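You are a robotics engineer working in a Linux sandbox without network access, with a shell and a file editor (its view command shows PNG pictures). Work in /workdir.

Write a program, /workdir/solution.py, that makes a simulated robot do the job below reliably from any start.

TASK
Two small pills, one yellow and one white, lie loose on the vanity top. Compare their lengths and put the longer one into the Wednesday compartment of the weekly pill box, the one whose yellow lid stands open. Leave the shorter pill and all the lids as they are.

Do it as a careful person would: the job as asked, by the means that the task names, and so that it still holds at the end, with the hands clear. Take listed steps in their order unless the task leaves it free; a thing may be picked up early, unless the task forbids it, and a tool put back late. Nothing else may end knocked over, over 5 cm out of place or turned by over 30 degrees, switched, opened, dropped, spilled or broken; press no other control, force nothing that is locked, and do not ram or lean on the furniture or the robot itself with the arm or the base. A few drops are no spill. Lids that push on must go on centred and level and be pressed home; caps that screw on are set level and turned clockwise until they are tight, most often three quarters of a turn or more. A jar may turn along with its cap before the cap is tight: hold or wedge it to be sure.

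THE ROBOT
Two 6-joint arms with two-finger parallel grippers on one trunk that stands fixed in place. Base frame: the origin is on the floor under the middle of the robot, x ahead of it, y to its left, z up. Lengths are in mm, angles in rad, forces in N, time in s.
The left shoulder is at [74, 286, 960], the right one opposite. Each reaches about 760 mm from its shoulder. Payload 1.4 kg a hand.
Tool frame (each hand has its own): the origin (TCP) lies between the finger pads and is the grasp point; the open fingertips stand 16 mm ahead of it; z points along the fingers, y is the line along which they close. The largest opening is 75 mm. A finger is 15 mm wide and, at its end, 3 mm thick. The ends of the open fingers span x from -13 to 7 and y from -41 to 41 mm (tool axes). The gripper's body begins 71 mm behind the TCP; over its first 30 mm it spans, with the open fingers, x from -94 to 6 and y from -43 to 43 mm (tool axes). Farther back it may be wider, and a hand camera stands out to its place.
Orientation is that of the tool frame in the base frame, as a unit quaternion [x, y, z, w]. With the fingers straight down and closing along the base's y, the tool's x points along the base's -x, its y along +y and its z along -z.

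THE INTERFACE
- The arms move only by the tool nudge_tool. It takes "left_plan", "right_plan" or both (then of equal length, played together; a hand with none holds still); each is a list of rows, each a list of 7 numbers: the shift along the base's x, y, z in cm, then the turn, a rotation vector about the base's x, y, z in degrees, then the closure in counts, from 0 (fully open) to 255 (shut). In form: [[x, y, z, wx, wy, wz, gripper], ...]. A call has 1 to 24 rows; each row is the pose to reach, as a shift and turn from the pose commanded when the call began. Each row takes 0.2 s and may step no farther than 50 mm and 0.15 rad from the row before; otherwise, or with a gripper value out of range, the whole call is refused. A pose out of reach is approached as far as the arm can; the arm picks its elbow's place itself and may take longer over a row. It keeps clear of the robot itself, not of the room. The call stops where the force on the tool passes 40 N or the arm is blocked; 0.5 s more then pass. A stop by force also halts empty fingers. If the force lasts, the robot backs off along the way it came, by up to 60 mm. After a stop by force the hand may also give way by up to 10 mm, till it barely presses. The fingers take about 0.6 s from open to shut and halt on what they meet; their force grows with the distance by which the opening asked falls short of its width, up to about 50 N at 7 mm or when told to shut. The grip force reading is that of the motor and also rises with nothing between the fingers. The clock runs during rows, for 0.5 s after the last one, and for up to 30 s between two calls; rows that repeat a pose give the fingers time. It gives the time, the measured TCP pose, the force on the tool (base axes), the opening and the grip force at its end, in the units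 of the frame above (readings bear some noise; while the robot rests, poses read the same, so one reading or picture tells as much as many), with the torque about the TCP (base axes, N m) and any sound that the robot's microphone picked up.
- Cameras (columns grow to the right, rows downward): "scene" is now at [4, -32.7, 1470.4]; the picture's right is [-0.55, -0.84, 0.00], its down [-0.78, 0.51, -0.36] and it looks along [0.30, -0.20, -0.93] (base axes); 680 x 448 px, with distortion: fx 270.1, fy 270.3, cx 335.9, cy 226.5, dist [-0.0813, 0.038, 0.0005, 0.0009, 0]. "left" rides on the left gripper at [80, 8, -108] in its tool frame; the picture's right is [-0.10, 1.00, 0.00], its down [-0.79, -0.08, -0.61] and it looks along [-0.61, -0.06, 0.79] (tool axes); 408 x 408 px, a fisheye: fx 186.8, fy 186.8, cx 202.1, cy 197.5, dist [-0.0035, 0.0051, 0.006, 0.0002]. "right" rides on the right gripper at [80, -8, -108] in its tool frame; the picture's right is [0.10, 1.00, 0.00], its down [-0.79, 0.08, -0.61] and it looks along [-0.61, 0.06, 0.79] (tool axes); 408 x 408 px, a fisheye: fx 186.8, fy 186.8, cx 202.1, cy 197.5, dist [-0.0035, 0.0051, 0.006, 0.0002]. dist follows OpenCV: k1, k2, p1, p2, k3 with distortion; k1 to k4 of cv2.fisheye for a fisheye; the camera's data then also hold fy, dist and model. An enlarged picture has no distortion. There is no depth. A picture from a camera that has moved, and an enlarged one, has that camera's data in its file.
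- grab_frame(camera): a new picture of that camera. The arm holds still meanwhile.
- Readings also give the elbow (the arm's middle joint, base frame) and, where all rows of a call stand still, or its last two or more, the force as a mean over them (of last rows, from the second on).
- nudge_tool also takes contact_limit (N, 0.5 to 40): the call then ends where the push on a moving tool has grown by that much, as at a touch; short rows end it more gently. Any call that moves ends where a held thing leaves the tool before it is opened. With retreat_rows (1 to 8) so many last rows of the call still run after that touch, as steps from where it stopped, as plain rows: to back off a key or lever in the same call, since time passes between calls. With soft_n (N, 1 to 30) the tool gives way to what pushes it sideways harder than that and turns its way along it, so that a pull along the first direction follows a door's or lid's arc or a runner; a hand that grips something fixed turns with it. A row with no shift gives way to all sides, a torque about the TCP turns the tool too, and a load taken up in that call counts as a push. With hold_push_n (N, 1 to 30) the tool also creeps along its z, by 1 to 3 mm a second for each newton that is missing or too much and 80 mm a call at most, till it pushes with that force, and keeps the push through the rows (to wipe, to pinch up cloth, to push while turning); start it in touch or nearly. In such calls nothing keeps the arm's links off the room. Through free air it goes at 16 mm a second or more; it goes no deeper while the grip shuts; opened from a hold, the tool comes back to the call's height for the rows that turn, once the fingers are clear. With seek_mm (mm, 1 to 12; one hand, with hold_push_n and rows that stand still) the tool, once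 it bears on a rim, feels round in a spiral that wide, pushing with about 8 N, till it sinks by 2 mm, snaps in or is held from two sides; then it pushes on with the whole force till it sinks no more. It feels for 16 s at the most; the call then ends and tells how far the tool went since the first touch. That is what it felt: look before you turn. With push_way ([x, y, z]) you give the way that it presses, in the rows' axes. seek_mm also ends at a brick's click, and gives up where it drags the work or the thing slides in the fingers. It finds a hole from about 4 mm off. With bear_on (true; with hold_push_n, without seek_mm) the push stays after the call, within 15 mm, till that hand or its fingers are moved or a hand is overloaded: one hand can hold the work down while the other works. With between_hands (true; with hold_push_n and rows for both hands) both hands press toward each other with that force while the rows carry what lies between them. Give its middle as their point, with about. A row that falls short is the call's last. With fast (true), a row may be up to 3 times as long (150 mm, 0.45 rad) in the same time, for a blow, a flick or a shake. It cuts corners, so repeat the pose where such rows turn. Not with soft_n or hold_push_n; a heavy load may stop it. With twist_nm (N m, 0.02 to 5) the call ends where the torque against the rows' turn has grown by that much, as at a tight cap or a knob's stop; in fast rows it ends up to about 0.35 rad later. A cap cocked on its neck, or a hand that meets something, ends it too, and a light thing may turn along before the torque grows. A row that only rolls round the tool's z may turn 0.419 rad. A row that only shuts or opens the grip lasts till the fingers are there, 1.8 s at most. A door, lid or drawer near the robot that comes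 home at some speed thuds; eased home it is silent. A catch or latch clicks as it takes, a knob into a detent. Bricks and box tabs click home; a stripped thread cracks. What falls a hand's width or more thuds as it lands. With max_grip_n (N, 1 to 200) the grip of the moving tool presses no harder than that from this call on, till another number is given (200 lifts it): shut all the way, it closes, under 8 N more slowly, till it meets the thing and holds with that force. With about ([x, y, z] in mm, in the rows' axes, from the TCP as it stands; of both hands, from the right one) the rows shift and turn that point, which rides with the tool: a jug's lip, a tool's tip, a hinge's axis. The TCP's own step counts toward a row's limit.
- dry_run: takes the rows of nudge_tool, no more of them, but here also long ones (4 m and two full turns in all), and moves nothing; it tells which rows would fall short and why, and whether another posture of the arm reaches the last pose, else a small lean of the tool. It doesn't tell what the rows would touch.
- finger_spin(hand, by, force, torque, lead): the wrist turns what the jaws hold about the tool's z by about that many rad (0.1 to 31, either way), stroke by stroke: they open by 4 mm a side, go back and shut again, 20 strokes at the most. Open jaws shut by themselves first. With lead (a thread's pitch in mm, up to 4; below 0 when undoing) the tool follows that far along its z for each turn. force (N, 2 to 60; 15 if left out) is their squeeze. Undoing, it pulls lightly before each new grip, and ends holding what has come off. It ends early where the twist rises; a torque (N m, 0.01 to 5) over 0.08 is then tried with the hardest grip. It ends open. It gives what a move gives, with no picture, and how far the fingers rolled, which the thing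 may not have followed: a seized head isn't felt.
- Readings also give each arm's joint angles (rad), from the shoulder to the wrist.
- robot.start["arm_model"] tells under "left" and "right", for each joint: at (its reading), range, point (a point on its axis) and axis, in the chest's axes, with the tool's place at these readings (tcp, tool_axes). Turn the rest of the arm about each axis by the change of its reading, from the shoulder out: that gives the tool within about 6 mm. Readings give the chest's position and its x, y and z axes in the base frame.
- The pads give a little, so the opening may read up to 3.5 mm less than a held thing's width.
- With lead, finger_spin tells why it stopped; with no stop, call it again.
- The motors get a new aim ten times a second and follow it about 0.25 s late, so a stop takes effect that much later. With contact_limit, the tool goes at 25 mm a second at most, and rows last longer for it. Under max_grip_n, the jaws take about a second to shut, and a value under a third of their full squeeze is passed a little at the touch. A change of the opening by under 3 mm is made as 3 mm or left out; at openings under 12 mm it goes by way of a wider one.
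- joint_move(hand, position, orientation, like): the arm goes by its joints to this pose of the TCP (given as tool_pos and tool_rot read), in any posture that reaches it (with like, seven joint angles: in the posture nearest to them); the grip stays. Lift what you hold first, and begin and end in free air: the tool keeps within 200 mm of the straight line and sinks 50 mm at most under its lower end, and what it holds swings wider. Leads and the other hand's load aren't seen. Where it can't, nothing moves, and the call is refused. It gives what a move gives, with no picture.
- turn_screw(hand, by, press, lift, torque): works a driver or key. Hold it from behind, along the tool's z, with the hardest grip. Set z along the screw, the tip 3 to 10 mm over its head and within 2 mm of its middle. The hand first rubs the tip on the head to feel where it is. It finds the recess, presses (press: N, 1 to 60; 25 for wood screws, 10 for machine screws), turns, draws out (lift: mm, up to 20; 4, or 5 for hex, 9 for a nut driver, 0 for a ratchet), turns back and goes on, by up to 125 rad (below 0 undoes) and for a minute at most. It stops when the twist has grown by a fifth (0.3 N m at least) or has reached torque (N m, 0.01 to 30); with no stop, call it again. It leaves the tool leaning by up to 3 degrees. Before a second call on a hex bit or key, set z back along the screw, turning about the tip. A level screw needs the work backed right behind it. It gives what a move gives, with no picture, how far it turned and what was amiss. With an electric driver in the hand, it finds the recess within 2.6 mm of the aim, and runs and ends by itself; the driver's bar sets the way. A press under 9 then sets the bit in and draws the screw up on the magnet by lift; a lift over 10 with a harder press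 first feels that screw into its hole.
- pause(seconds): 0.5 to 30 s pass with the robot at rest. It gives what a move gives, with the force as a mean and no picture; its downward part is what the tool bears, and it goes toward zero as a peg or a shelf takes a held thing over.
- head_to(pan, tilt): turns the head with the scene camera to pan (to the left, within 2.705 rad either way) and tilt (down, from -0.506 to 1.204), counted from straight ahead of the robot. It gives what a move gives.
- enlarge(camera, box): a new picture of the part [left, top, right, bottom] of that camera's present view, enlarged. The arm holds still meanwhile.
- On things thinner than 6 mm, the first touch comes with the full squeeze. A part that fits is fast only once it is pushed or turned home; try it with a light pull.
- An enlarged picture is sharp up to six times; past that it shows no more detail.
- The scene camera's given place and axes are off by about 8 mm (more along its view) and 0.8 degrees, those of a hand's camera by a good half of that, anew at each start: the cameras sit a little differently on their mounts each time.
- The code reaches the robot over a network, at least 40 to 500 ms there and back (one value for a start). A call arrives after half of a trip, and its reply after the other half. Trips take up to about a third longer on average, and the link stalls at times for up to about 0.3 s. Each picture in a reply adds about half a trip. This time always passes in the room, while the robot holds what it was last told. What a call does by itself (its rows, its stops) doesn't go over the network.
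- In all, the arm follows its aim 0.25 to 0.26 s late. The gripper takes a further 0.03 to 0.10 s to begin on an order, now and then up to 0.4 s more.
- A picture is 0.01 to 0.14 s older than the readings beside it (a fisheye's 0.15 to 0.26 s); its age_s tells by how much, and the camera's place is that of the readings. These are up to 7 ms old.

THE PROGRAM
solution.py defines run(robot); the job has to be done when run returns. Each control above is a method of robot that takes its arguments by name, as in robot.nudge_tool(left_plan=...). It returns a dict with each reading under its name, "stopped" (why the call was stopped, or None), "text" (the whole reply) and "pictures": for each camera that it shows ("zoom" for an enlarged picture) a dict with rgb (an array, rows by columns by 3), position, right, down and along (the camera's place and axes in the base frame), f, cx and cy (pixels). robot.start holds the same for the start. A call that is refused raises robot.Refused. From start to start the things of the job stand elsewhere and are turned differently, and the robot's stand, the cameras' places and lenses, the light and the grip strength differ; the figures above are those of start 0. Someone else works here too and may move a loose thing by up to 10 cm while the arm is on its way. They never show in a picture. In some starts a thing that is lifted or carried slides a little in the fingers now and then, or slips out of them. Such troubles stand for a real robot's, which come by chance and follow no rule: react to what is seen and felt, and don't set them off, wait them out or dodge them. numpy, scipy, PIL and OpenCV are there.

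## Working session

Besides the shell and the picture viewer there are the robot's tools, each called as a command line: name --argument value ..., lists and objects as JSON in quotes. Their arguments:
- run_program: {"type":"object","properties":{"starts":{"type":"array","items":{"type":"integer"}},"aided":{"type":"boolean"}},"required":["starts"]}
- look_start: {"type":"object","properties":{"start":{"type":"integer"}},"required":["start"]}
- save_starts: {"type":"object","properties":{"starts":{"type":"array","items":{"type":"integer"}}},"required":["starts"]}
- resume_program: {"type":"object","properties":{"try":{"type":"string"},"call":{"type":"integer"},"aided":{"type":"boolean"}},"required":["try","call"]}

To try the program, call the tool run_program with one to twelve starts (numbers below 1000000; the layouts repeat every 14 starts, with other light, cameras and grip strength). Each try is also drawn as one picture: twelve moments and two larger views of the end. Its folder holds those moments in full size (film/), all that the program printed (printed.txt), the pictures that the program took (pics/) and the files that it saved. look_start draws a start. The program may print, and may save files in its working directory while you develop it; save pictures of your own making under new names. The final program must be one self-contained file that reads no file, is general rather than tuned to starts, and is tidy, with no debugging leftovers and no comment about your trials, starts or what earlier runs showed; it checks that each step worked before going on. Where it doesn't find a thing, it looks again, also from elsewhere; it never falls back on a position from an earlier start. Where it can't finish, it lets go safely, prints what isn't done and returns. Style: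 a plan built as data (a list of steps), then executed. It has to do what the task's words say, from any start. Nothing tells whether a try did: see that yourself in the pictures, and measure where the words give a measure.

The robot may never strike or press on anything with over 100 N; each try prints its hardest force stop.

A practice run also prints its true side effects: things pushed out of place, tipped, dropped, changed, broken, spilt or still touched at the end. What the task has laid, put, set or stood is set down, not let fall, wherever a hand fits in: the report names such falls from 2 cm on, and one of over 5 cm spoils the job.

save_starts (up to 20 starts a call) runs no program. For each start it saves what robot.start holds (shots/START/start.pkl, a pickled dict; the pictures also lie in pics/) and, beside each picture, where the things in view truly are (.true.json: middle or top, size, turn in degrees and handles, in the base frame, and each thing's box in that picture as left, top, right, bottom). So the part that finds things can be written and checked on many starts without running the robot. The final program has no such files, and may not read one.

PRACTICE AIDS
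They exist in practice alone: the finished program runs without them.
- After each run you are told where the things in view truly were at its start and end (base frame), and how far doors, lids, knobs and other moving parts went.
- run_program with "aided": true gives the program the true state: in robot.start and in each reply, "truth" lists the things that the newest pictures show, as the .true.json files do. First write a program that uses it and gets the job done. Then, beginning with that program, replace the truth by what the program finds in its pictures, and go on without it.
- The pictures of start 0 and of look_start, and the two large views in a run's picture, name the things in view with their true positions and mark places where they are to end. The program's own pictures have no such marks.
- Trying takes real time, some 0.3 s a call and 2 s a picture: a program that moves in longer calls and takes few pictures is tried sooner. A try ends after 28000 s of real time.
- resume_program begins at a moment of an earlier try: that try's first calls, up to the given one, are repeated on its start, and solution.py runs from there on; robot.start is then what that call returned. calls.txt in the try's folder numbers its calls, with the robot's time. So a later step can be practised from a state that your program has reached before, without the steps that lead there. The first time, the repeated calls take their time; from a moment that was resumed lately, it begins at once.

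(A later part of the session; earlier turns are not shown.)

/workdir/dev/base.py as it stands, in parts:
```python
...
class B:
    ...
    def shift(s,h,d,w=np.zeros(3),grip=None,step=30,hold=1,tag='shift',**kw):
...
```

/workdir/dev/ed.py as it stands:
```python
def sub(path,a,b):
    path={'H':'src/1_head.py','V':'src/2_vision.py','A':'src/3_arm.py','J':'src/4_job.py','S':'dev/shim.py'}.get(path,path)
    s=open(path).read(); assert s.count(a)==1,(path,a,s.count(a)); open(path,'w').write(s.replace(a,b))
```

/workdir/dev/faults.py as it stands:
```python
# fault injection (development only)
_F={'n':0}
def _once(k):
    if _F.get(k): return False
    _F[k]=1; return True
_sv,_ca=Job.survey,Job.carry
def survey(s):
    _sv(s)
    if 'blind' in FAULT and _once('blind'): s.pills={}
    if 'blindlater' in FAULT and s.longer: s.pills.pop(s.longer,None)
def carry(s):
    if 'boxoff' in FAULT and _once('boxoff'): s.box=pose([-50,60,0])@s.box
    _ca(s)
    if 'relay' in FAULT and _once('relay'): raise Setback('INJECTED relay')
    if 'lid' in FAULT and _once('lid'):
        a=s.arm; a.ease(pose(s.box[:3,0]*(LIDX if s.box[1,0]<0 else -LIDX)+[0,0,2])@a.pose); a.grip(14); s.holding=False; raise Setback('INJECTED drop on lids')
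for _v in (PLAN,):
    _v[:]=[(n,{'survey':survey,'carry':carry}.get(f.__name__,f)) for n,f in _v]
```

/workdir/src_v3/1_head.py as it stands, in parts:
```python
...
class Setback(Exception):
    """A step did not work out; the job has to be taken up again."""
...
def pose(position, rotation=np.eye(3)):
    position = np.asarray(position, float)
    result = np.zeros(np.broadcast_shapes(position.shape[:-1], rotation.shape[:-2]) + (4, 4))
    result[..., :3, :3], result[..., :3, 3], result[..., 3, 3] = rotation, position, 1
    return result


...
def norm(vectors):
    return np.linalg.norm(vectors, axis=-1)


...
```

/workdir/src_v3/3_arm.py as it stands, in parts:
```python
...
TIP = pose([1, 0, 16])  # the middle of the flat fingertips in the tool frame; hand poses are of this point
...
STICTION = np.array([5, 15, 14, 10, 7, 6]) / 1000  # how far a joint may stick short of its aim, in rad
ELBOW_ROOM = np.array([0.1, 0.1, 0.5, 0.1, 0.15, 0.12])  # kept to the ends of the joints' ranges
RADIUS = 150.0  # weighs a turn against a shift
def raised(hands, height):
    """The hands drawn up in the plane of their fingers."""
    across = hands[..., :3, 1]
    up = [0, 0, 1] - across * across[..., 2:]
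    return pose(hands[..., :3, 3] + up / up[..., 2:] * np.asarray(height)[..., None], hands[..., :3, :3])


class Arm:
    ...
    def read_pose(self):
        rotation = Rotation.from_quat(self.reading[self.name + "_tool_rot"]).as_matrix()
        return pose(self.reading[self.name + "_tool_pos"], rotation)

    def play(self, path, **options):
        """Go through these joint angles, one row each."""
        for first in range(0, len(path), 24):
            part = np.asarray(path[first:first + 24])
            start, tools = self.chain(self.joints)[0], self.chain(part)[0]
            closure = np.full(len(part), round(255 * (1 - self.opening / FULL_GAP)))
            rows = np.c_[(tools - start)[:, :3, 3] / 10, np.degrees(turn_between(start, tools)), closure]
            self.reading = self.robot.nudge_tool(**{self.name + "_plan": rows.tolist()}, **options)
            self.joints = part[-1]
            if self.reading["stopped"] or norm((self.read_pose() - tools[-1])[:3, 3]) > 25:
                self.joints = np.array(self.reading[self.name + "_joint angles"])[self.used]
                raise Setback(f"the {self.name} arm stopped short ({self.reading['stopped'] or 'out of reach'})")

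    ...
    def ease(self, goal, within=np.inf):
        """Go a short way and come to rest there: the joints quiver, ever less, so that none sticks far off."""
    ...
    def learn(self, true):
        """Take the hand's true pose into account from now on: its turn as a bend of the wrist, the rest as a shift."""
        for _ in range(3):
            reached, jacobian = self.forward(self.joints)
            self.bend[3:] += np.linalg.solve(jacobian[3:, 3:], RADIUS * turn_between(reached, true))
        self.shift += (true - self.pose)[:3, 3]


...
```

```bash
cd /workdir && cat src/4_job.py
```

```text
# ---------------------------------------------------------------- the job

PARKING = {"right": [230, -420, 980], "left": [230, 420, 980]}
HEAD_PANS, HEAD_TILT = (0, 0.15, -0.15), 0.98
TILES = combinations((365, 600), (-260, 0, 260), [COUNTER])
AROUND_BOX = np.array([[0, 0, 0], [0, 70, 0], [0, -60, 0], [110, 60, 0], [110, -60, 0], [-90, 0, 0]])
ALL_OVER = combinations((370, 520), (-250, -80, 80, 250), [COUNTER])
BETWEEN_HANDS = np.array([410, 0, COUNTER + PILL_MIDDLE])
FAIR_RELEASE = -2.5  # with a lower score, a hand has to stretch or squeeze into the well
ROUNDS = 8


class Job:
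    """What is known of the scene, and the steps of the work. A step that fails raises Setback."""

    def __init__(self, robot):
        self.robot, self.pans = robot, cycle(HEAD_PANS)
        self.arms = [Arm(robot, name) for name in PARKING]
        self.arm = self.head = self.head_error = self.chart = self.box = self.clutter = None
        self.pills, self.measured = {}, {}
        self.longer = self.hold = self.release = None
        self.holding = self.awkward = self.passed_over = self.in_well = False

    # -- what is known

    @property
    def pill(self):
        return self.pills[self.longer]

    @property
    def load(self):
        """How far a held pill stands out from the middle of the fingers, with room for it to slide."""
        return (self.pill.length + self.pill.width - self.hold.gap) / 2 + 1.5 if self.holding else 0

    def obstacles(self):
        others = [pill_points(pill) for colour, pill in self.pills.items() if colour != self.longer]
        return np.concatenate([from_frame(self.box, box_points()), self.clutter, *others])

    def lead(self):
        """By how much one pill is longer than the other; 0 unless both were seen whole."""
        lengths = [pill.length for pill in self.pills.values() if pill.whole]
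        return np.ptp(lengths) if len(lengths) == 2 else 0

    def feels_pill(self):
        return self.arm.gap > self.pill.width - 4.5

    def check_hold(self):
        if self.holding and not self.feels_pill():
            self.holding = False
            raise Setback("the pill is not between the fingers")

    # -- looking and moving

    def head_view(self, point, half_angle):
        """An enlarged picture of the head camera around a point."""
        half = half_angle * self.head.focal * np.array([1, 0.66])
        middle = np.clip(self.head.project(np.array([point]))[0], half, self.head.rgb.shape[1::-1] - half)
        box = np.r_[middle - half, middle + half].astype(int).tolist()
        return View.of(self.robot.enlarge(camera="scene", box=box)["pictures"]["zoom"]).moved(self.head_error)

    def spot_box(self, top):
        """Bring the box's place up to date from a top view. Returns whether it is seen."""
        found = find_box(top, self.box)
        if found:
            self.box = found[0]
        return bool(found)

    def glance_at_box(self):
        """See with the head camera whether the box has been moved. Returns whether it is seen."""
        middle = self.box[:3, 3]
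        view = self.head_view(middle, 0.35)
        return self.spot_box(TopView([view], middle[:2] - 230, middle[:2] + 230, COUNTER + LID_MIDDLE))

    def look(self):
        """Learn from the hand's camera where the hand and the box are. Returns the view, and if it has the box."""
        view, true = self.arm.look(self.chart)
        self.arm.learn(true)
        return view, self.spot_box(TopView.below(view, COUNTER + LID_MIDDLE))

    def pills_in(self, top, views):
        """The pills in sight, the clearest first. Once they are measured, only things of their size count."""
        found = find_pills(top, views[0], self.box)
        if not self.measured:
            return found
        pairs = [(pill, self.measured[pill.colour]) for pill in found + find_on_lids(views, self.box)]
        return [replace(known, middle=pill.middle, heading=pill.heading) for pill, known in pairs
                if 0.76 < pill.length / known.length < 1.3 and 0.7 < pill.width / known.width < 1.3]

    def spot_pills(self, view):
        """Bring the pills' places up to date from a hand's view. Returns the colours seen."""
        found, seen = self.pills_in(TopView.below(view, COUNTER + PILL_MIDDLE), [view]), set()
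        for colour in {pill.colour for pill in found}:
            alike = [pill for pill in found if pill.colour == colour]
            known = self.pills.get(colour, alike[0])
            nearest = min(alike, key=lambda pill: norm(pill.middle - known.middle))
            if norm(nearest.middle - known.middle) < 130:
                self.pills[colour] = nearest
                seen.add(colour)
        return seen

    def travel(self, goal, within=np.inf):
        """Take the hand to the goal, around whatever is in the way, and let it settle there."""
        arm = self.arm
        if norm((goal - arm.pose)[:2, 3]) > 8 or norm(turn_between(arm.pose, goal)) > 0.2:
            for waypoint in plan_route(arm, goal, arm.gap + 2, self.obstacles(), self.load):
                way = arm.miss(waypoint)
                if way > 4:
                    arm.move(waypoint, 12 if self.holding else 20)
                    self.check_hold()
                if way > 60 and arm.pose[2, 3] < COUNTER + 70:
                    with suppress(Setback):
                        arm.learn(arm.look(self.chart)[1])
        if goal[2, 3] < arm.pose[2, 3] - 30:
            arm.move(arm.above(goal, 20))
        arm.ease(goal, within)
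        self.check_hold()

    def take_up(self, arm):
        """Go on with this arm; the other one gets out of the way."""
        if self.arm not in (None, arm):
            self.park()
        self.arm = arm

    def look_down_on(self, point):
        """Look at a place from above, with the hand at work if it gets there."""
        for arm in sorted(self.arms, key=lambda arm: norm(arm.pose[:3, 3] - point)):
            vantage = plan_vantage(arm, point, self.obstacles())
            if vantage is not None:
                self.take_up(arm)
                self.travel(vantage)
                view, box_seen = self.look()
                self.spot_pills(view)
                self.in_well = bool(self.longer) and box_seen and shows_in_well(view, self.box, self.longer)
                return

    # -- steps

    def lay_down(self):
        """Lay a pill that is still held on a free spot that both hands reach, else where it came from."""
        if self.holding:
            self.arm.grip(0)
            self.holding = self.feels_pill()
        if not self.holding:
            return
        self.glance_at_box()
        arm, obstacles = self.arm, self.obstacles()
        spots = BETWEEN_HANDS + combinations(range(-60, 61, 20), range(-140, 141, 20), [0])
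        free = [spot for spot in spots
                if self.chart.bareness(spot, 40, 40) > 0.95 and norm((obstacles - spot)[:, :2]).min() > 45]
        if free:
            spot = min(free, key=lambda spot: norm(spot - BETWEEN_HANDS))
            self.hold = plan_pinch(arm, replace(self.pill, middle=spot), obstacles, self.hold.pose) or self.hold
        arm.ease(arm.above(arm.pose, max(COUNTER + LID_TOP + 12 - arm.pose[2, 3], 0)))
        self.travel(raised(self.hold.pose, 20))
        with suppress(Setback):
            self.look()
        arm.ease(self.hold.pose, 2)
        arm.grip(arm.gap + 8)
        self.holding = False

    def park(self):
        """Take the hands up and out to the sides."""
        for arm in self.arms:
            place = pose(PARKING[arm.name], hand_rotation(180, 0, 0))
            if arm.pose[2, 3] < COUNTER + 90:
                arm.move(arm.above(arm.pose, COUNTER + 90 - arm.pose[2, 3]), 10)
            if arm.miss(place) > 20:
                arm.move(place, 25)

    def survey(self):
        """Chart the counter with the head camera; the known pitch of the lids sets the scale."""
        self.robot.head_to(pan=next(self.pans), tilt=HEAD_TILT)
        self.head, self.head_error = View.of(self.robot.grab_frame(camera="scene")["pictures"]["scene"]), np.eye(4)
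        views = [self.head_view(tile, 0.24) for tile in TILES]
        found = find_box(TopView(views, CHART_LOW, CHART_HIGH, COUNTER + LID_MIDDLE))
        if not found:
            raise Setback("the pill box is not in sight")
        self.box, scale = found
        self.head_error = pose((views[0].eye - self.box[:3, 3] - [0, 0, LID_MIDDLE]) * (1 / scale - 1))
        views = [view.moved(self.head_error) for view in views]
        self.chart = Chart(views)
        self.clutter = find_clutter(self.chart.top, views[0], self.box)
        pills = self.pills_in(TopView(views, CHART_LOW, CHART_HIGH, COUNTER + PILL_MIDDLE), views)
        self.pills = {pill.colour: pill for pill in reversed(pills)}

    def search(self):
        """Where the head leaves a doubt, look from above: at the pills, around the box, then all over."""
        places = [] if self.longer else [pill.middle for pill in self.pills.values()]
        for place in [*places, *from_frame(self.box, AROUND_BOX), *ALL_OVER]:
            if self.in_well or self.longer in self.pills or self.lead() > 3:
                return
            self.look_down_on(place)

    def compare(self):
        if self.longer is None:
            if self.lead() < 1:
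                raise Setback("the two pills are not both to be seen and told apart")
            self.measured = dict(self.pills)
            self.longer = max(self.pills.values(), key=lambda pill: pill.length).colour
            print(", ".join(f"the {pill.colour} pill is {pill.length:.0f} mm long" for pill in self.pills.values()))
        if self.longer not in self.pills:
            raise Setback(f"the {self.longer} pill is nowhere to be seen")

    def choose_hand(self):
        """The hand that does best at both the pill and the well, and whether it had better pass the pill over."""
        pinches = [plan_pinch(arm, self.pill, self.obstacles()) for arm in self.arms]
        releases = [plan_release(arm, self.box, gap=pinch.gap - 1.5 if pinch else 6, load=8)
                    for arm, pinch in zip(self.arms, pinches)]
        if not any(pinches) or not any(releases):
            raise Setback("neither hand can take the pill to the well")
        at_pill = np.array([pinch.score if pinch else -np.inf for pinch in pinches])
        at_well = np.array([release.score if release else -100 for release in releases])
        best = np.argmax(at_pill + at_well)
        self.take_up(self.arms[best])
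        self.hold, self.awkward = pinches[best], at_well[best] < min(FAIR_RELEASE, at_well.max() - 1)

    def gauge_hand(self):
        """Measure the fingertips in the hand's camera, with bare counter behind them."""
        arm, spots = self.arm, combinations(range(380, 521, 35), range(-320, 321, 40), [COUNTER])
        hands = pose(spots + [-60, 0, 100], hand_rotation(180, 0, 0))
        costs = (arm.strain(hands) + norm(spots - self.pill.middle) / 500
                 - [10 * self.chart.bareness(spot, 45, 110) for spot in spots])
        for _ in range(4):
            if arm.tip is None and np.isfinite(costs).any():
                self.travel(hands[costs.argmin()])
                arm.find_own_tips()
                costs[norm(spots - spots[costs.argmin()]) < 70] = np.inf
        if arm.tip is None:
            raise Setback("the hand's camera does not make out the fingertips")

    def close_in(self):
        """Bring the open fingers down over the pill, looking at every stage."""
        arm, unseen = self.arm, 0
        for height, tolerance in ((85, 15), (32, 4), (14, 1.6)):
            for tries in range(8):
                self.travel(arm.above(self.hold.pose, height), 0.7 * tolerance)
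                if abs(arm.opening - self.hold.opening) > 1.5:
                    arm.grip(self.hold.opening)
                unseen = 0 if self.longer in self.spot_pills(self.look()[0]) else unseen + 1
                if unseen > 3:
                    raise Setback("the pill is no longer where it was")
                self.hold = plan_pinch(arm, self.pill, self.obstacles(), self.hold.pose)
                if self.hold is None:
                    raise Setback("the fingers have no room at the pill")
                settled = arm.miss(arm.above(self.hold.pose, height)) < tolerance * (1 + tries / 8)
                if settled and (height > 50 or not unseen):
                    break
            else:
                raise Setback("the hand does not settle over the pill")

    def pinch(self):
        """Rest the fingertips on the counter on either side of the pill, close them gently and lift."""
        arm, hold = self.arm, self.hold
        for _ in range(5):
            arm.ease(raised(hold.pose, -2.5))
            self.look()
            along, across, _ = into_frame(hold.pose, arm.pose[None, :3, 3])[0]
            if abs(along) < 2.5 and abs(across) < 2 and arm.pose[2, 3] < hold.pose[2, 3] + 2:
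                break
            arm.ease(raised(hold.pose, 12), 1.2)
        else:
            raise Setback("the fingertips do not get down beside the pill")
        arm.grip(0)
        if not hold.gap - 4 < arm.gap < hold.gap + 2:
            arm.grip(hold.opening)
            raise Setback("the fingers have not closed on the pill as they should")
        self.holding = True
        arm.ease(raised(hold.pose, 15))
        self.check_hold()

    def carry(self):
        """Bring the pill to rest just over the well."""
        arm, self.release = self.arm, None
        if self.awkward and not self.passed_over:
            self.passed_over = True
            raise Setback(f"that is a stretch for the {arm.name} hand, which passes the pill to the other")
        self.glance_at_box()
        for height, tolerance in ((LID_TOP + 15, 4), (LID_TOP + 7, 1.6)):
            for tries in range(8):
                before = self.release
                self.release = plan_release(arm, self.box, arm.gap, self.load, before and before.pose)
                if self.release is None:
                    raise Setback(f"the {arm.name} hand does not get into the well")
                over = arm.above(self.release.pose, COUNTER + height - self.release.pose[2, 3])
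                if before and arm.miss(over) < tolerance * (1 + tries / 8):
                    break
                self.travel(over, 0.7 * tolerance)
                if not (self.look()[1] or self.glance_at_box()):
                    raise Setback("the pill box is no longer where it was")
            else:
                raise Setback("the hand does not settle over the well")

    def put_in(self):
        """Lower the pill into the well, part the fingers a little and draw them out."""
        arm, inside = self.arm, np.linalg.inv(self.box) @ self.release.pose
        for _ in range(3):
            arm.ease(self.box @ inside)
            self.check_hold()
            self.look()
            if arm.miss(self.box @ inside) > 6:
                raise Setback("the fingertips have missed the well")
            if arm.miss(self.box @ inside) < 2:
                break
        held = arm.gap
        for extra in (0, 3):
            if arm.gap < held + 2.5:
                arm.grip(self.release.opening + extra)
        self.holding = False
        arm.ease(raised(self.box @ inside, 22))
        arm.move(arm.above(self.box @ inside, 75), 10)

    def inspect(self):
        self.look_down_on(self.box[:3, 3])
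        if not self.in_well:
            raise Setback("the pill is not to be seen in the well")


HANDS_CLEAR = [
    ("lay down what is held", Job.lay_down),
    ("take the hands away", Job.park),
]
PLAN = HANDS_CLEAR + [
    ("look over the counter", Job.survey),
    ("find the pills", Job.search),
    ("pick out the longer pill", Job.compare),
    ("choose a hand", Job.choose_hand),
    ("find the fingertips", Job.gauge_hand),
    ("reach for the pill", Job.close_in),
    ("pick it up", Job.pinch),
    ("carry it to the Wednesday well", Job.carry),
    ("put it in", Job.put_in),
    ("see that it is there", Job.inspect),
]


def execute(job, plan, until=lambda: False):
    """Take the steps in their order. Returns whether that went without a setback."""
    for name, step in plan:
        if until():
            break
        try:
            step(job)
        except (Setback, job.robot.Refused) as trouble:
            print(f"could not {name}: {trouble}")
            return False
    return True


def run(robot):
    job = Job(robot)
    for _ in range(ROUNDS):
        if execute(job, PLAN, until=lambda: job.in_well):
            break
    if not any(execute(job, HANDS_CLEAR) for _ in range(3)):
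        print("not done: the hands are not clear")
    if job.in_well:
        print(f"done: the {job.longer} pill is in the Wednesday well")
    else:
        print("not done: the longer pill has not been seen in the Wednesday well")
```

```bash
cd /workdir && cat src/2_vision.py
```

```text
# ---------------------------------------------------------------- pictures

@dataclass
class View:
    """A picture with its pinhole camera."""
    rgb: np.ndarray
    camera: np.ndarray
    focal: float
    centre: np.ndarray

    @classmethod
    def of(cls, picture):
        axes = np.array([picture["right"], picture["down"], picture["along"]]).T
        camera = pose(picture["position"], Rotation.from_matrix(axes).as_matrix())
        return cls(picture["rgb"], camera, picture["f"], np.array([picture["cx"], picture["cy"]]))

    @property
    def eye(self):
        return self.camera[:3, 3]

    def moved(self, motion):
        return replace(self, camera=motion @ self.camera)

    def project(self, points):
        local = into_frame(self.camera, points)
        return self.centre + self.focal * local[..., :2] / np.maximum(local[..., 2:], 1e-3)

    def cast(self, points, height):
        """Where the lines of sight through the points meet a level plane."""
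        rays = points - self.eye
        return self.eye + rays * (height - self.eye[2]) / rays[..., 2:]


class TopView:
    """Pictures redrawn as seen from straight above a level plane; rows run along x, columns along y."""

    def __init__(self, views, low, high, height):
        self.low, self.height = np.round(low), height
        self.eye = views[0].eye
        shape = tuple(np.round((high - low) / PIXEL).astype(int))
        self.points = self.place(np.dstack(np.indices(shape)))
        total, weight = np.zeros(shape + (3,), np.float32), np.zeros(shape, np.float32)
        for view in views:
            pixels = view.project(self.points).astype(np.float32)
            inset = np.minimum(pixels, np.float32(view.rgb.shape[1::-1]) - 1 - pixels).min(-1)
            share = np.maximum(inset - 1, 0) * (norm(self.points - view.eye) < 3 * (view.eye[2] - height))
            total += cv2.remap(view.rgb, pixels, None, cv2.INTER_LINEAR) * share[..., None]
            weight += share
        self.seen = weight > 0
        self.rgb = total / np.maximum(weight, 1e-6)[..., None]

    @classmethod
    def below(cls, view, height):
        """The part of the plane that a hand's camera sees well."""
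        reach = min(view.eye[2] - height + 20, 220)
        middle = view.eye[:2] + reach * view.camera[:2, 2]
        return cls([view], middle - reach, middle + reach, height)

    def place(self, cells):
        flat = self.low + PIXEL * np.asarray(cells)
        return np.concatenate([flat, np.full(flat.shape[:-1] + (1,), self.height)], -1)

    def cells(self, points):
        return (points[..., :2] - self.low) / PIXEL

    def sample(self, image, points):
        cells = self.cells(points).astype(np.float32)[None, :, ::-1].copy()
        return cv2.remap(image, cells, None, cv2.INTER_LINEAR)[0]


def blur(image, mm):
    return cv2.GaussianBlur(image, (0, 0), mm / PIXEL)


def disc(mm):
    size = 2 * round(mm / PIXEL) + 1
    return cv2.getStructuringElement(cv2.MORPH_ELLIPSE, (size, size))


def grown(mask, mm):
    return cv2.dilate(mask.astype(np.uint8), disc(mm)) > 0


def tints(rgb):
    """Brightness, warmth (red over blue) and redness (red over green), all as logarithms."""
    light = np.log(rgb.astype(np.float32) + 4)
    return light.mean(-1), light[..., 0] - light[..., 2], light[..., 0] - light[..., 1]


def bare_counter(top):
    """Where the top view has the counter's colour: the commonest one that is not dark."""
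    bright, warm, red = tints(top.rgb)
    lit = top.seen & (bright > np.percentile(bright[top.seen], 80) - 0.9)
    counts, warms, reds = np.histogram2d(warm[lit], red[lit], 40, [[0, 1], [-0.2, 0.3]])
    row, column = np.unravel_index(cv2.GaussianBlur(counts, (0, 0), 2).argmax(), counts.shape)
    return lit & (abs(warm - warms[row]) < 0.3) & (abs(red - reds[column]) < 0.12)


# ---------------------------------------------------------------- the hand's place on the chart

def marbling(top):
    """The counter's pattern, freed from light and shadow, and where it can be seen."""
    mask = (~grown(~bare_counter(top), 1.5)).astype(np.float32)
    warm = tints(top.rgb)[1]

    def mean(image, mm):
        return blur(image * mask, mm) / (blur(mask, mm) + 1e-4)

    pattern = (mean(warm, 0.75) - mean(warm, 3.5)) * mask
    return pattern / np.sqrt(mean(pattern ** 2, 5) + 1e-6), mask


def peak(scores):
    """The best cell of a score map, to a fraction of a cell; None if it lies on the border."""
    row, column = np.unravel_index(scores.argmax(), scores.shape)
    if not (0 < row < scores.shape[0] - 1 and 0 < column < scores.shape[1] - 1):
        return None
    before, best, after = np.array([scores[row - 1:row + 2, column], scores[row, column - 1:column + 2]]).T
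    return np.array([row, column]) + 0.5 * (before - after) / (before - 2 * best + after - 1e-9)


class Chart:
    """The counter as the head camera sees it."""
    PATCH = 28  # half the side of a matched patch, in cells

    def __init__(self, views):
        self.top = TopView(views, CHART_LOW, CHART_HIGH, COUNTER)
        self.pattern, self.bare = marbling(self.top)

    def bareness(self, point, half_x, half_y):
        """The share of a rectangle around the point that is bare counter."""
        around = combinations(range(-half_x, half_x + 1, 5), range(-half_y, half_y + 1, 5), [0])
        return self.top.sample(self.bare, point + around).mean()

    def matches(self, view, reach):
        """Pairs of points: where the view puts a patch of marbling, and where the chart has it."""
        top = TopView.below(view, COUNTER)
        pattern, mask = marbling(top)
        half, pairs = self.PATCH, []
        spread, stride = half + round(reach / PIXEL), max(20, len(mask) // 20)
        for cell in combinations(*(range(half, size - half, stride) for size in mask.shape)).astype(int):
            patch = tuple(slice(middle - half, middle + half + 1) for middle in cell)
            charted = np.round(self.top.cells(top.place(cell))).astype(int)
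            low, high = np.maximum(charted - spread, 0), np.clip(charted + spread + 1, 0, self.pattern.shape)
            if mask[patch].mean() < 0.8 or (high - low).min() < 2 * half + 3:
                continue
            window = self.pattern[low[0]:high[0], low[1]:high[1]]
            scores = cv2.matchTemplate(window, pattern[patch], cv2.TM_CCOEFF_NORMED)
            best = peak(scores)
            if best is not None and scores.max() > 0.45:
                pairs.append([top.place(cell), self.top.place(low + half + best)])
        return np.array(pairs).reshape(-1, 2, 3).swapaxes(0, 1)

    def locate(self, view, doubt):
        """The view with its camera where it truly is on the chart, or None."""
        for reach in (doubt, 5, 2.5):
            seen, charted = self.matches(view, reach)
            if len(seen) < 10:
                return None
            flat = [points[:, :2].astype(np.float32) for points in (seen, charted)]
            agree = cv2.estimateAffine2D(*flat, ransacReprojThreshold=min(reach / 2, 4))[1].ravel() > 0
            if agree.sum() < 10:
                return None

            def motion(change):
                return pose(view.eye + change[:3], Rotation.from_rotvec(change[3:] / 100).as_matrix()) @ pose(-view.eye)

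            def misfit(change):
                moved = motion(change)
                landed = view.moved(moved).cast(from_frame(moved, seen[agree]), COUNTER)
                return np.r_[(landed - charted[agree])[:, :2].ravel(), 0.02 * change]

            fit = least_squares(misfit, np.zeros(6), loss="soft_l1", f_scale=0.3)
            view = view.moved(motion(fit.x))
        return view if np.median(abs(fit.fun)) < 0.25 + (view.eye[2] - COUNTER) / 600 else None


# ---------------------------------------------------------------- the pill box

def lid_colours(top):
    """For each shut lid, how well every cell has its colour (0 to 1)."""
    hue, saturation, value = cv2.split(cv2.cvtColor(top.rgb / 255, cv2.COLOR_RGB2HSV))
    colours = {}
    for day, wanted in LID_HUES.items():
        width, pale = (16, 0.45) if day == -1 else (28, 0.22)
        apart = abs((hue - wanted + 180) % 360 - 180)
        colours[day] = np.clip(2 - 2 * apart / width, 0, 1) * np.clip((saturation - pale) / 0.2, 0, 1) * (value > 0.15)
    return colours


def lid_outline():
    """Points on the edges of a lid, away from its letters and its tab, with their outward normals."""
    sides = [(x * LID_HALF_WIDTH, y, 0, x, 0, 0) for x in (-1, 1) for y in (-18, -15, -12, 12, 15, 18)]
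    back = [(x, LID_BACK, 0, 0, 1, 0) for x in (-10, -6, -2, 2, 6, 10)]
    front = [(x, LID_FRONT, 0, 0, -1, 0) for x in (-10.5, -10, -9.5, 9.5, 10, 10.5)]
    outline = np.array(sides + back + front, float)
    return outline[:, :3], outline[:, 3:]


def guess_box(top, colours):
    """The place and turn at which the row of lid colours fits best, roughly."""
    step = 4
    letters = np.ones((round(15 / PIXEL) + 1,) * 2, np.uint8)
    coarse = {day: blur(cv2.morphologyEx(image, cv2.MORPH_CLOSE, letters), 9)[::step, ::step]
              for day, image in colours.items()}
    best = (-1, None)
    for yaw in np.radians(np.arange(0, 360, 4)):
        stride = DAY_PITCH / PIXEL / step * np.array([np.sin(yaw), np.cos(yaw)])
        total = sum(cv2.warpAffine(image, np.c_[np.eye(2), -day * stride], image.shape[::-1])
                    for day, image in coarse.items())
        if total.max() > best[0]:
            cell = np.array(np.unravel_index(total.argmax(), total.shape))
            best = (total.max(), [*top.place(step * cell)[:2], yaw])
    return best[1]


def find_box(top, near=None):
    """The box's pose and how large it appears (1 is true size) in a top view at lid height, or None."""
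    colours = lid_colours(top)
    points, normals = lid_outline()
    value = top.rgb.max(-1)
    fingers = (value < 0.45 * np.median(value[top.seen])) & (top.rgb.min(-1) > 0.65 * value)
    in_sight = (~grown(cleaned(fingers | ~top.seen, 1), 3)).astype(np.float32)

    def along_edges(fit, images, outward):
        frame, size = flat_pose(*fit[:2], fit[2] / 50), 1 + fit[3] / 50
        edges = {day: (points + [day * DAY_PITCH, 0, 0]) * size + outward * normals for day in images}
        return np.array([top.sample(image, from_frame(frame, edges[day])) for day, image in images.items()])

    def contrast(fit, images, width):
        return along_edges(fit, images, -width) - along_edges(fit, images, width)

    for known in ([] if near is None else [near]) + [None]:
        x, y, yaw = guess_box(top, colours) if known is None else (*known[:2, 3], np.arctan2(known[1, 0], known[0, 0]))
        fit = np.array([x, y, 50 * yaw, 0])
        for width in (3, 1.2):
            images = {day: blur(image, width * 0.7) for day, image in colours.items()}
            weights = along_edges(fit, dict.fromkeys(images, in_sight), 0)
            simplex = fit + np.r_[np.zeros((1, 4)), width / 2 * np.eye(4)]
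            fit = minimize(lambda fit: 0.05 * fit[3] ** 2 - (weights * contrast(fit, images, width)).sum(), fit,
                           method="Nelder-Mead", options={"initial_simplex": simplex, "xatol": 0.02, "fatol": 0.02}).x
        clear = contrast(fit, colours, 1.5) > 0.4
        if (clear.mean(1) > 0.4).sum() >= 2 and clear[:, normals[:, 1] != 0].sum() >= 10 and abs(fit[3]) < 2.5:
            return flat_pose(*fit[:2], fit[2] / 50), 1 + fit[3] / 50
    return None


def open_lid(count=12):
    """Points all over the open lid, in the box's frame."""
    across, along = combinations(np.linspace(-LID_HALF_WIDTH, LID_HALF_WIDTH, 7), np.linspace(0, 1, count)).T
    return np.c_[across, OPEN_LID_HINGE + along[:, None] * (OPEN_LID_EDGE - OPEN_LID_HINGE)]


def hidden_by_box(top, view, box):
    """The cells of a top view that the box's body, and those that its open lid, covers."""
    body = combinations(*zip(BOX_LOW + [1, 2], BOX_HIGH - 1), (0, LID_TOP))
    masks = []
    for points in (body, open_lid(2)):
        cells = top.cells(view.cast(from_frame(box, points), top.height))[:, ::-1]
        mask = np.zeros(top.seen.shape, np.uint8)
        masks.append(cv2.fillConvexPoly(mask, cv2.convexHull(np.round(cells).astype(np.int32)), 1) > 0)
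    return masks


# ---------------------------------------------------------------- the pills

@dataclass
class Pill:
    colour: str
    middle: np.ndarray
    heading: float
    length: float
    width: float
    whole: bool  # no part of it may be hidden


def measure_pill(colour, top, points, whole):
    """A pill from the points within its outline, which its height draws out when seen at a slant."""
    middle = points.mean(0)
    slant = (middle - top.eye)[:2] / (top.eye - middle)[2]
    spread = np.cov(points[:, :2].T) - np.outer(slant, slant) * (PILL_MIDDLE / 2) ** 2
    squares, axes = np.linalg.eigh(spread)
    width, length = 3.85 * np.sqrt(np.maximum(squares, 0)) + PIXEL
    return Pill(colour, middle, np.arctan2(axes[1, 1], axes[0, 1]), length, width, whole)


def against_counter(top):
    """The tints of every cell less those of the bare counter around it."""
    counter = bare_counter(top)[..., None]
    size = top.seen.shape[::-1]
    small = cv2.resize(np.dstack([top.rgb * counter, counter]).astype(np.float32), None, fx=0.125, fy=0.125,
                       interpolation=cv2.INTER_AREA)
    mean = cv2.resize(cv2.GaussianBlur(small, (0, 0), 4), size)
    mean = mean[..., :3] / (mean[..., 3:] + 1e-6)
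    alike = abs(tints(top.rgb)[1] - tints(mean)[1])[..., None] < 0.15
    filled = np.where(counter & alike, top.rgb, mean)
    around = cv2.medianBlur(filled.astype(np.uint8), 2 * round(12 / PIXEL) + 1)
    return [blur(here - there, 0.3) for here, there in zip(tints(top.rgb), tints(around))]


def cleaned(mask, mm):
    return cv2.morphologyEx(mask.astype(np.uint8), cv2.MORPH_OPEN, disc(mm))


def pill_sized(mask):
    """The patches of a mask that are as large as a pill, numbered from 1; a glint leaves no hole in them."""
    filled = cv2.morphologyEx(mask.astype(np.uint8), cv2.MORPH_CLOSE, disc(2))
    _, labels, stats, _ = cv2.connectedComponentsWithStats(cleaned(filled, 1))
    area = stats[:, cv2.CC_STAT_AREA] * PIXEL ** 2
    fits = (20 < area) & (area < 260)
    return (np.cumsum(fits) * fits)[labels]


def find_pills(top, view, box):
    """Small yellow or white things that lie by themselves on the counter, the clearest first."""
    bright, warm, red = against_counter(top)
    boxed = np.logical_or(*hidden_by_box(top, view, box))
    free = top.seen & ~boxed
    strength = {"yellow": warm / 0.38 * ((red > 0) & (red < 0.33)),
                "white": (bright - warm / 2) / 0.16 * ((warm < -0.1) & (abs(red) < 0.15))}
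    patches = {colour: pill_sized(free & (image > 1)) for colour, image in strength.items()}
    shade = (bright < -0.4) & (abs(warm + 0.2) < 0.3) & (abs(red) < 0.2)
    excused = shade | grown(boxed | (sum(patches.values()) > 0), 2)
    plain = free & (abs(warm) < 0.15) & (abs(red) < 0.06)
    green_or_blue = free & ((warm < -0.8) | (red < -0.3))
    found = []
    for colour, labels in patches.items():
        for label in range(1, labels.max() + 1):
            rows, columns = np.nonzero(labels == label)
            near = np.s_[max(rows.min() - 24, 0):rows.max() + 25, max(columns.min() - 24, 0):columns.max() + 25]
            blob = labels[near] == label
            ring, wide_ring = (grown(blob, mm) & ~excused[near] for mm in (6, 12))
            pill = measure_pill(colour, top, top.points[near][blob], free[near][grown(blob, 1)].all())
            vivid, alone = np.percentile(strength[colour][near][blob], 75), plain[near][ring].sum() / (ring.sum() + 1)
            fits = (top.seen[near][grown(blob, 1.5)].all() and 5 < pill.width < 14 and pill.length < 28
                    and pill.middle[0] < FARTHEST)
            if fits and vivid > 1.3 and alone > 0.5 and green_or_blue[near][wide_ring].mean() < 0.015:
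                found.append((min(vivid, 2.5) * alone ** 2 * min(pill.width, 7), pill))
    return [pill for _, pill in sorted(found, key=lambda entry: -entry[0])]


def find_on_lids(views, box):
    """Yellow pills that have fallen on the shut lids: patches a little yellower than the orange lid."""
    top = TopView(views, box[:2, 3] - 130, box[:2, 3] + 130, COUNTER + LID_TOP + PILL_MIDDLE)
    hue, saturation, _ = cv2.split(cv2.cvtColor(top.rgb / 255, cv2.COLOR_RGB2HSV))
    x, y, _ = np.moveaxis(into_frame(box, views[0].cast(top.points, COUNTER + LID_TOP)), -1, 0)
    day = np.round(x / DAY_PITCH)
    lids = np.isin(day, list(LID_HUES)) & (LID_FRONT < y) & (y < LID_BACK) & (saturation > 0.45)
    lids &= ~grown(hidden_by_box(top, views[0], box)[1], 1.5)
    orange = np.median(np.r_[hue[lids & (day == -1)], LID_HUES[-1]])
    labels = pill_sized(cleaned(lids & (orange + 4 < hue) & (hue < orange + 28), 0.5))
    return [measure_pill("yellow", top, top.points[labels == label], False) for label in range(1, labels.max() + 1)]


def shows_in_well(view, box, colour):
    """Whether a pill of that colour is to be seen in the open well."""
    top = TopView([view], box[:2, 3] - 30, box[:2, 3] + 30, COUNTER + WELL_FLOOR + PILL_MIDDLE)
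    inside = top.seen & ~grown(hidden_by_box(top, view, box)[1], 1)
    for points in (top.points, view.cast(top.points, COUNTER + LID_TOP)):
        inside &= (abs(into_frame(box, points)[..., :2]) < WELL_HALF).all(-1)
    if not inside.any():
        return False
    hue, saturation, value = cv2.split(cv2.cvtColor(top.rgb / 255, cv2.COLOR_RGB2HSV))
    if colour == "yellow":
        alike = (abs(hue - 42) < 14) & (saturation > 0.5)
    else:
        alike = (saturation < 0.25) & (value > 1.25 * np.median(value[inside]))
    return cleaned(inside & alike, 1).sum() * PIXEL ** 2 > 15


def find_clutter(top, view, box):
    """Points over whatever else stands on the counter; the wider a thing, the taller it is taken to be."""
    bright, warm, _ = against_counter(top)
    things = top.seen & (~bare_counter(top) | ((warm < -0.15) & (bright > -0.1)))
    things = cleaned(things & ~grown(np.logical_or(*hidden_by_box(top, view, box)), 5), 2)
    _, labels, stats, _ = cv2.connectedComponentsWithStats(things)
    beyond_edge = grown(~top.seen, 3) & (top.points[..., 0] < top.points[..., 0].mean())
    beyond_edge[0] = True
    keep = stats[:, cv2.CC_STAT_AREA] * PIXEL ** 2 > 260
    keep[labels[beyond_edge]] = keep[0] = False
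    inset = cv2.distanceTransform(keep[labels].astype(np.uint8), cv2.DIST_L2, 3)[::12, ::12] * PIXEL
    points = top.points[::12, ::12][inset > 0]
    points[:, 2] += np.minimum(15 + 3 * inset[inset > 0], 60)
    return points


def find_fingertips(view, expected):
    """The topmost points of the two dark, grey fingers, which are expected near these pixels; or None."""
    reach = int(0.14 * view.focal)
    left, upper = np.maximum(expected.min(0) - reach, 0).astype(int)
    right, lower = expected.max(0).astype(int) + reach
    window = cv2.GaussianBlur(view.rgb[upper:lower, left:right].astype(np.float32), (0, 0), 0.7)
    value, greyness = window.max(-1), window.min(-1) / (window.max(-1) + 1)
    dark, light = np.percentile(value[-10:], 5), np.percentile(value[:reach // 2], 25)
    grey = np.median(greyness[-10:][value[-10:] <= 1.3 * dark + 3])
    _, labels = cv2.connectedComponents(((value < (dark + light) / 2) & (greyness > grey - 0.14)).astype(np.uint8))
    tips = []
    for label in np.argsort(np.bincount(labels[-1], minlength=3)[1:])[-2:] + 1:
        rows, columns = np.nonzero(labels == label)
        if light < 1.4 * dark or len(rows) < 100 or rows.min() == 0:
            return None
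        tips.append([left + columns[rows <= rows.min() + view.focal / 100].mean(), upper + rows.min()])
    return np.array(sorted(tips))
```

```bash
cd /workdir && cat dev/build.sh dev/log.sh dev/ed.py; ls dev; ls runs | tail -20; grep -rl "out of reach" runs/*/calls.txt runs/*/*/calls.txt 2>/dev/null | head
```

```text
#!/bin/bash
cd /workdir; cat src/1_head.py src/2_vision.py src/3_arm.py src/4_job.py > solution.py
if [ -n "$1" ] && [ "$1" != final ]; then echo "FAULT='$1'.split(','); LIDX=${2:-26}" >> solution.py; cat dev/faults.py >> solution.py; fi
[ "$1" = final ] || cat dev/shim.py >> solution.py
python -m py_compile solution.py && wc -l solution.py
#!/bin/bash
# brief trace of a run
for s in "$@"; do d=$(ls -d /workdir/runs/*_start$s | tail -1); echo "--- $d"; grep -v "^==\|^       \[" $d/dev.txt | sed 's/look true//; s/  */ /g' | cut -c1-150; done
def sub(path,a,b):
    path={'H':'src/1_head.py','V':'src/2_vision.py','A':'src/3_arm.py','J':'src/4_job.py','S':'dev/shim.py'}.get(path,path)
    s=open(path).read(); assert s.count(a)==1,(path,a,s.count(a)); open(path,'w').write(s.replace(a,b))
align.py
base.py
build.sh
cand.py
ed.py
faults.py
kin.py
log.sh
pics.py
replay.py
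sheet.py
shim.py
stats.pkl
stats.py
stats2.py
t_box.py
t_calls.py
t_hand.py
t_ik.py
t_last.py
t_lid.py
t_lid2.py
t_lid3.py
t_lids.py
t_loc.py
t_plan.py
t_still.py
t_tip.py
t_tips.py
t_touch.py
t_vis.py
tint.py
track.py
x_fric.py
x_show.py
033_start166788
033_start171227
033_start175666
033_start180105
033_start184544
033_start188983
034_start193422
034_start197861
034_start722067
034_start729390
034_start736713
034_start751359
034_start758682
034_start766005
034_start773328
034_start780651
034_start787974
034_start795297
035_start171227
035_start787974
```

```bash
cd /workdir && cat dev/shim.py dev/t_calls.py; ls runs/035_start171227; cat runs/035_start171227/printed.txt | tail -20; grep -n -i "reach" runs/035_start171227/*.txt | cut -c1-300 | head
```

```text
# ======== DEV SHIM (not part of the solution) ========
import pickle as _pk, traceback as _tb, time as _tm
np.set_printoptions(linewidth=200,suppress=True,precision=1)
_LOG=[]; _TXT=[]; _J={}
def _say(*a): _TXT.append(' '.join(str(x) for x in a))
def _ypr(T): return Rotation.from_matrix(T[:3,:3]@np.diag([1,-1,-1])).as_euler('ZYX',degrees=True)
class _Rb:
    def __init__(s,r): s.r=r; s.start=r.start; s.Refused=r.Refused; s.n=0; _LOG.append(('start',{},r.start))
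    def __getattr__(s,k):
        f=getattr(s.r,k)
        def g(**kw):
            r=f(**kw); s.n+=1; _LOG.append((k,kw,r))
            if k=='nudge_tool':
                h='left' if 'left_plan' in kw else 'right'
                ex=[l for l in r['text'].split('\n') if not l.startswith(('time_s','left_','right_','chest','head ','left joints','right joints','truth'))]
                if ex or r['stopped']: _say(f'  !#{s.n}',h,r['stopped'],str(ex)[:300],r[h+'_tool_pos'],r[h+'_finger_gap'])
            return r
        return g
def _wrap(cls,name,post):
    f=getattr(cls,name)
    def g(s,*a,**k):
        r=f(s,*a,**k); post(s,r,*a); return r
    setattr(cls,name,g)
def _look(s,r,*a):
    j=_J['j']; _LOG.append(('placed',{},dict(camera=r[0].camera,true=r[1],box=j.box,hold=j.hold and j.hold.pose)))
    h=j.release if j.holding and j.release else j.hold
    _say(f'  #{s.robot.n} look true',r[1][:3,3],'miss',(r[1]-s.pose)[:3,3],'%.1f'%np.degrees(norm(turn_between(s.pose,r[1]))),'vs',(np.linalg.inv(h.pose)@r[1])[:3,3] if h else '','gap',s.gap)
_wrap(Arm,'look',_look)
_wrap(Arm,'find_own_tips',lambda s,r:_say('  tips',None if s.tip is None else (s.tip-TIP)[:3,3]))
_wrap(Arm,'grip',lambda s,r,o:_say(f'  #{s.robot.n} grip %.1f ->'%o,s.gap,s.reading[s.name+'_grip_force']) if o<19 or s.tip is not None else None)
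def _bx(b): return f'{b[:2,3]} %.1f'%np.degrees(np.arctan2(b[1,0],b[0,0]))
def _pl(ps): return [f'{p.colour[0]} {p.middle} h{np.degrees(p.heading)%180:.0f} {p.length:.1f}x{p.width:.1f}' for p in ps.values()]
def _jl(s,r): _TXT[-1]+=' box '+(_bx(s.box) if r[1] else '-')
_wrap(Job,'look',_jl)
def _sp(s,r,v): _say('      ',_pl({c:s.pills[c] for c in sorted(r)}))
_wrap(Job,'spot_pills',_sp)
_run=run
_init=Job.__init__
def _i(s,r): _init(s,r); _J['j']=s
Job.__init__=_i
def _step(name,f):
    def g(job,*a):
        _say(f'== {name} (#{job.robot.n})')
        try: r=f(job,*a)
        except Setback as e: _say('  SETBACK',e); raise
        if f.__name__=='survey': _say('  box',_bx(job.box),_pl(job.pills),'head',job.head_error[:3,3]); _LOG.append(('survey',{},dict(box=job.box,head=job.head_error)))
        h=job.release if f.__name__=='carry' else job.hold
        if f.__name__ in('choose_hand','close_in','carry') and h: _say('  ',job.arm.name,'hold',h.pose[:3,3],_ypr(h.pose),'in box',_ypr(np.linalg.inv(job.box)@h.pose),'gap %.1f open %.1f score %.1f'%(h.gap,h.opening,h.score))
        return r
    return g
for _k,_v in list(globals().items()):
    if isinstance(_v,list) and _v and isinstance(_v[0],tuple) and len(_v[0])==2 and callable(_v[0][1]) and not _k.startswith('_'):
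        _v[:]=[(n,_step(n,f)) for n,f in _v]
def run(robot):
    try: _run(_Rb(robot))
    except Exception: _say(_tb.format_exc()); print('CRASH',_tb.format_exc()[-600:])
    finally:
        open('dev.txt','w').write('\n'.join(_TXT)+'\n'); _pk.dump(_LOG,open('log.pkl','wb'))
import sys,pickle,glob,numpy as np
np.set_printoptions(linewidth=220,suppress=True,precision=3)
d=sorted(glob.glob(f'runs/*_start{sys.argv[1]}'))[-1]; a,b=int(sys.argv[2]),int(sys.argv[3])
L=pickle.load(open(d+'/log.pkl','rb')); n=0
print(np.array(L[0][2]['arm_model']['left']['range']).T)
t=0
for k,kw,r in L[1:]:
    if k in('placed','survey'): continue
    n+=1
    if a<=n<=b and k=='nudge_tool':
        h='left' if 'left_plan' in kw else 'right'; P=np.array(kw[h+'_plan'])
        print(n,h[0],len(P),'dt %.1f'%(r['time_s']-t),'last',(P[-1,:3]*10).round(1),P[-1,3:6].round(1),'pos',r[h+'_tool_pos'],'q',np.array(r[h+'_joint angles']),r['stopped'],'F',r[h+'_wrist_force'])
        if len(sys.argv)>4 and n==int(sys.argv[4]): print((P*[10,10,10,1,1,1,1]).round(1)); print(r['text'])
    t=r.get('time_s',t)
calls.txt
dev.txt
film
film.png
log.pkl
pics
printed.txt
solution.py
the white pill is 8 mm long, the yellow pill is 16 mm long
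could not carry it to the Wednesday well: that is a stretch for the left hand, which passes the pill to the other
could not carry it to the Wednesday well: the hand does not settle over the well
not done: the longer pill has not been seen in the Wednesday well
runs/035_start171227/dev.txt:11:== reach for the pill (#22)
runs/035_start171227/dev.txt:40:== reach for the pill (#61)
runs/035_start171227/dev.txt:54:  !#87 left None ['left hand out of reach, approached as far as the arm can: row 6 (row 6: joint 3 at its end (1 is at the shoulder); short by 3.0 mm and 0.035 rad)'] [592.0, -34.8, 861.5] 6.6
runs/035_start171227/dev.txt:56:  !#92 left None ['left hand out of reach, approached as far as the arm can: row 4 (row 4: the arm is stretched; short by 9.0 mm and 0.017 rad)'] [591.2, -36.6, 853.0] 6.6
runs/035_start171227/dev.txt:58:  !#96 left None ['left hand out of reach, approached as far as the arm can: row 2 (row 2: the arm is stretched; short by 9.0 mm and 0.017 rad)'] [591.5, -35.0, 860.5] 6.6
runs/035_start171227/dev.txt:59:  !#100 left None ['left hand out of reach, approached as far as the arm can: row 2 (row 2: the arm is stretched; short by 9.0 mm and 0.017 rad)'] [593.7, -34.9, 862.7] 6.6
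runs/035_start171227/dev.txt:61:  !#106 left None ['left hand out of reach, approached as far as the arm can: row 3 (row 3: the arm is stretched; short by 14.0 mm and 0.052 rad)'] [597.7, -32.9, 856.7] 6.6
runs/035_start171227/dev.txt:66:  !#132 left None ['left hand out of reach, approached as far as the arm can: row 9 (row 9: the arm is stretched; short by 10.0 mm and 0.017 rad)'] [586.7, -28.1, 845.4] 6.6
```

```bash
cd /workdir && python - <<'E'
import sys; sys.path.insert(0,'dev')
from ed import sub
sub('J','''        for _ in range(5):
            arm.ease(raised(hold.pose, -2.5))''','''        for tries in range(5):
            arm.ease(raised(hold.pose, -2.5))''')
sub('J','arm.pose[2, 3] < hold.pose[2, 3] + 2:','arm.pose[2, 3] < hold.pose[2, 3] + 2 + 0.75 * tries:')
sub('J','''        self.arm.learn(true)
        return view, self.spot_box''','''        self.arm.learn(true)
        for other in self.arms:
            if not other.bend.any():  # until it has looked itself, it is taken to be off the chart by as much
                other.shift[:2] = (true - self.arm.read_pose() @ TIP)[:2, 3]
        return view, self.spot_box''')
sub('J','''        if not any(pinches) or not any(releases):
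            raise Setback("neither hand can take the pill to the well")''','''        if not any(pinches):
            raise Setback("neither hand gets at the pill")''')
sub('A','ELBOW_ROOM = np.array([0.1, 0.1, 0.5,','ELBOW_ROOM = np.array([0.1, 0.1, 0.7,')
sub('A','''            if self.reading["stopped"] or norm((self.read_pose() - tools[-1])[:3, 3]) > 25:
''','''            short = "out of reach" in self.reading["text"] or norm((self.read_pose() - tools[-1])[:3, 3]) > 25
            if short or self.reading["stopped"]:
''')
E
awk 'length>120' src/*.py; dev/build.sh; cat dev/t_lid3.py
```

```text
1242 solution.py
import sys,pickle,json,glob,time; sys.path.insert(0,'dev')
src=''.join(open(f'src/{f}.py').read() for f in ('1_head','2_vision','3_arm'))
G="(0, 10, 20, 30, 40), (0, -8, 8, -16, 16), (0, -4, 4), (9, 11.5, 14, 17)"
assert G in src
V=[G,"(0, 10, 20, 30, 35, 40), (0, -8, 8, -16, 16), (0, -2, 2, -4, 4), (9, 11.5, 14, 17)",
 "(0, 10, 20, 30, 35, 40), (0, -8, 8, -16, 16, -22, 22), (0, -2, 2, -4, 4), (9, 11.5, 14, 17, 19)"]
M=[]
for v in V: m={}; exec(src.replace(G,v),m); M.append(m)
import numpy as np
from scipy.spatial.transform import Rotation
np.set_printoptions(linewidth=200,suppress=True,precision=1)
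class Rb: pass
ypr=lambda T: Rotation.from_matrix(T[:3,:3]@np.diag([1,-1,-1])).as_euler('ZYX',degrees=True)
rb=Rb(); rb.start=pickle.load(open('shots/7/start.pkl','rb'))
for dx,dy in ((0,0),(-10,0),(10,0),(18,0),(0,-12),(12,-12),(25,0)):
    box=M[0]['flat_pose'](600+dx,-31+dy,np.radians(115))
    for h in ('right','left'):
        line=f'{dx:4d}{dy:4d} {h:5s}'
        for m in M:
            arm=m['Arm'](rb,h); t=time.time(); r=m['plan_release'](arm,box,6.4,9.5); t=time.time()-t
            if r is None: line+=' | None'; continue
            rel=np.linalg.inv(box)@r.pose; lid=m['from_frame'](box,m['open_lid'](30))
            a=ypr(rel).round().astype(int)
            line+=f" | y{rel[1,3]:.0f} z{rel[2,3]:.0f} {a[0]},{a[1]},{a[2]} s{r.score:.1f} lid {m['clearance'](r.pose[None],r.opening,lid,9)[0]:.1f} rim {m['clearance'](rel[None],r.opening,m['box_points'](),9.5)[0]:.1f} el {arm.inverse(r.pose)[0][2]:.2f} t{t:.1f}"
        print(line)
```

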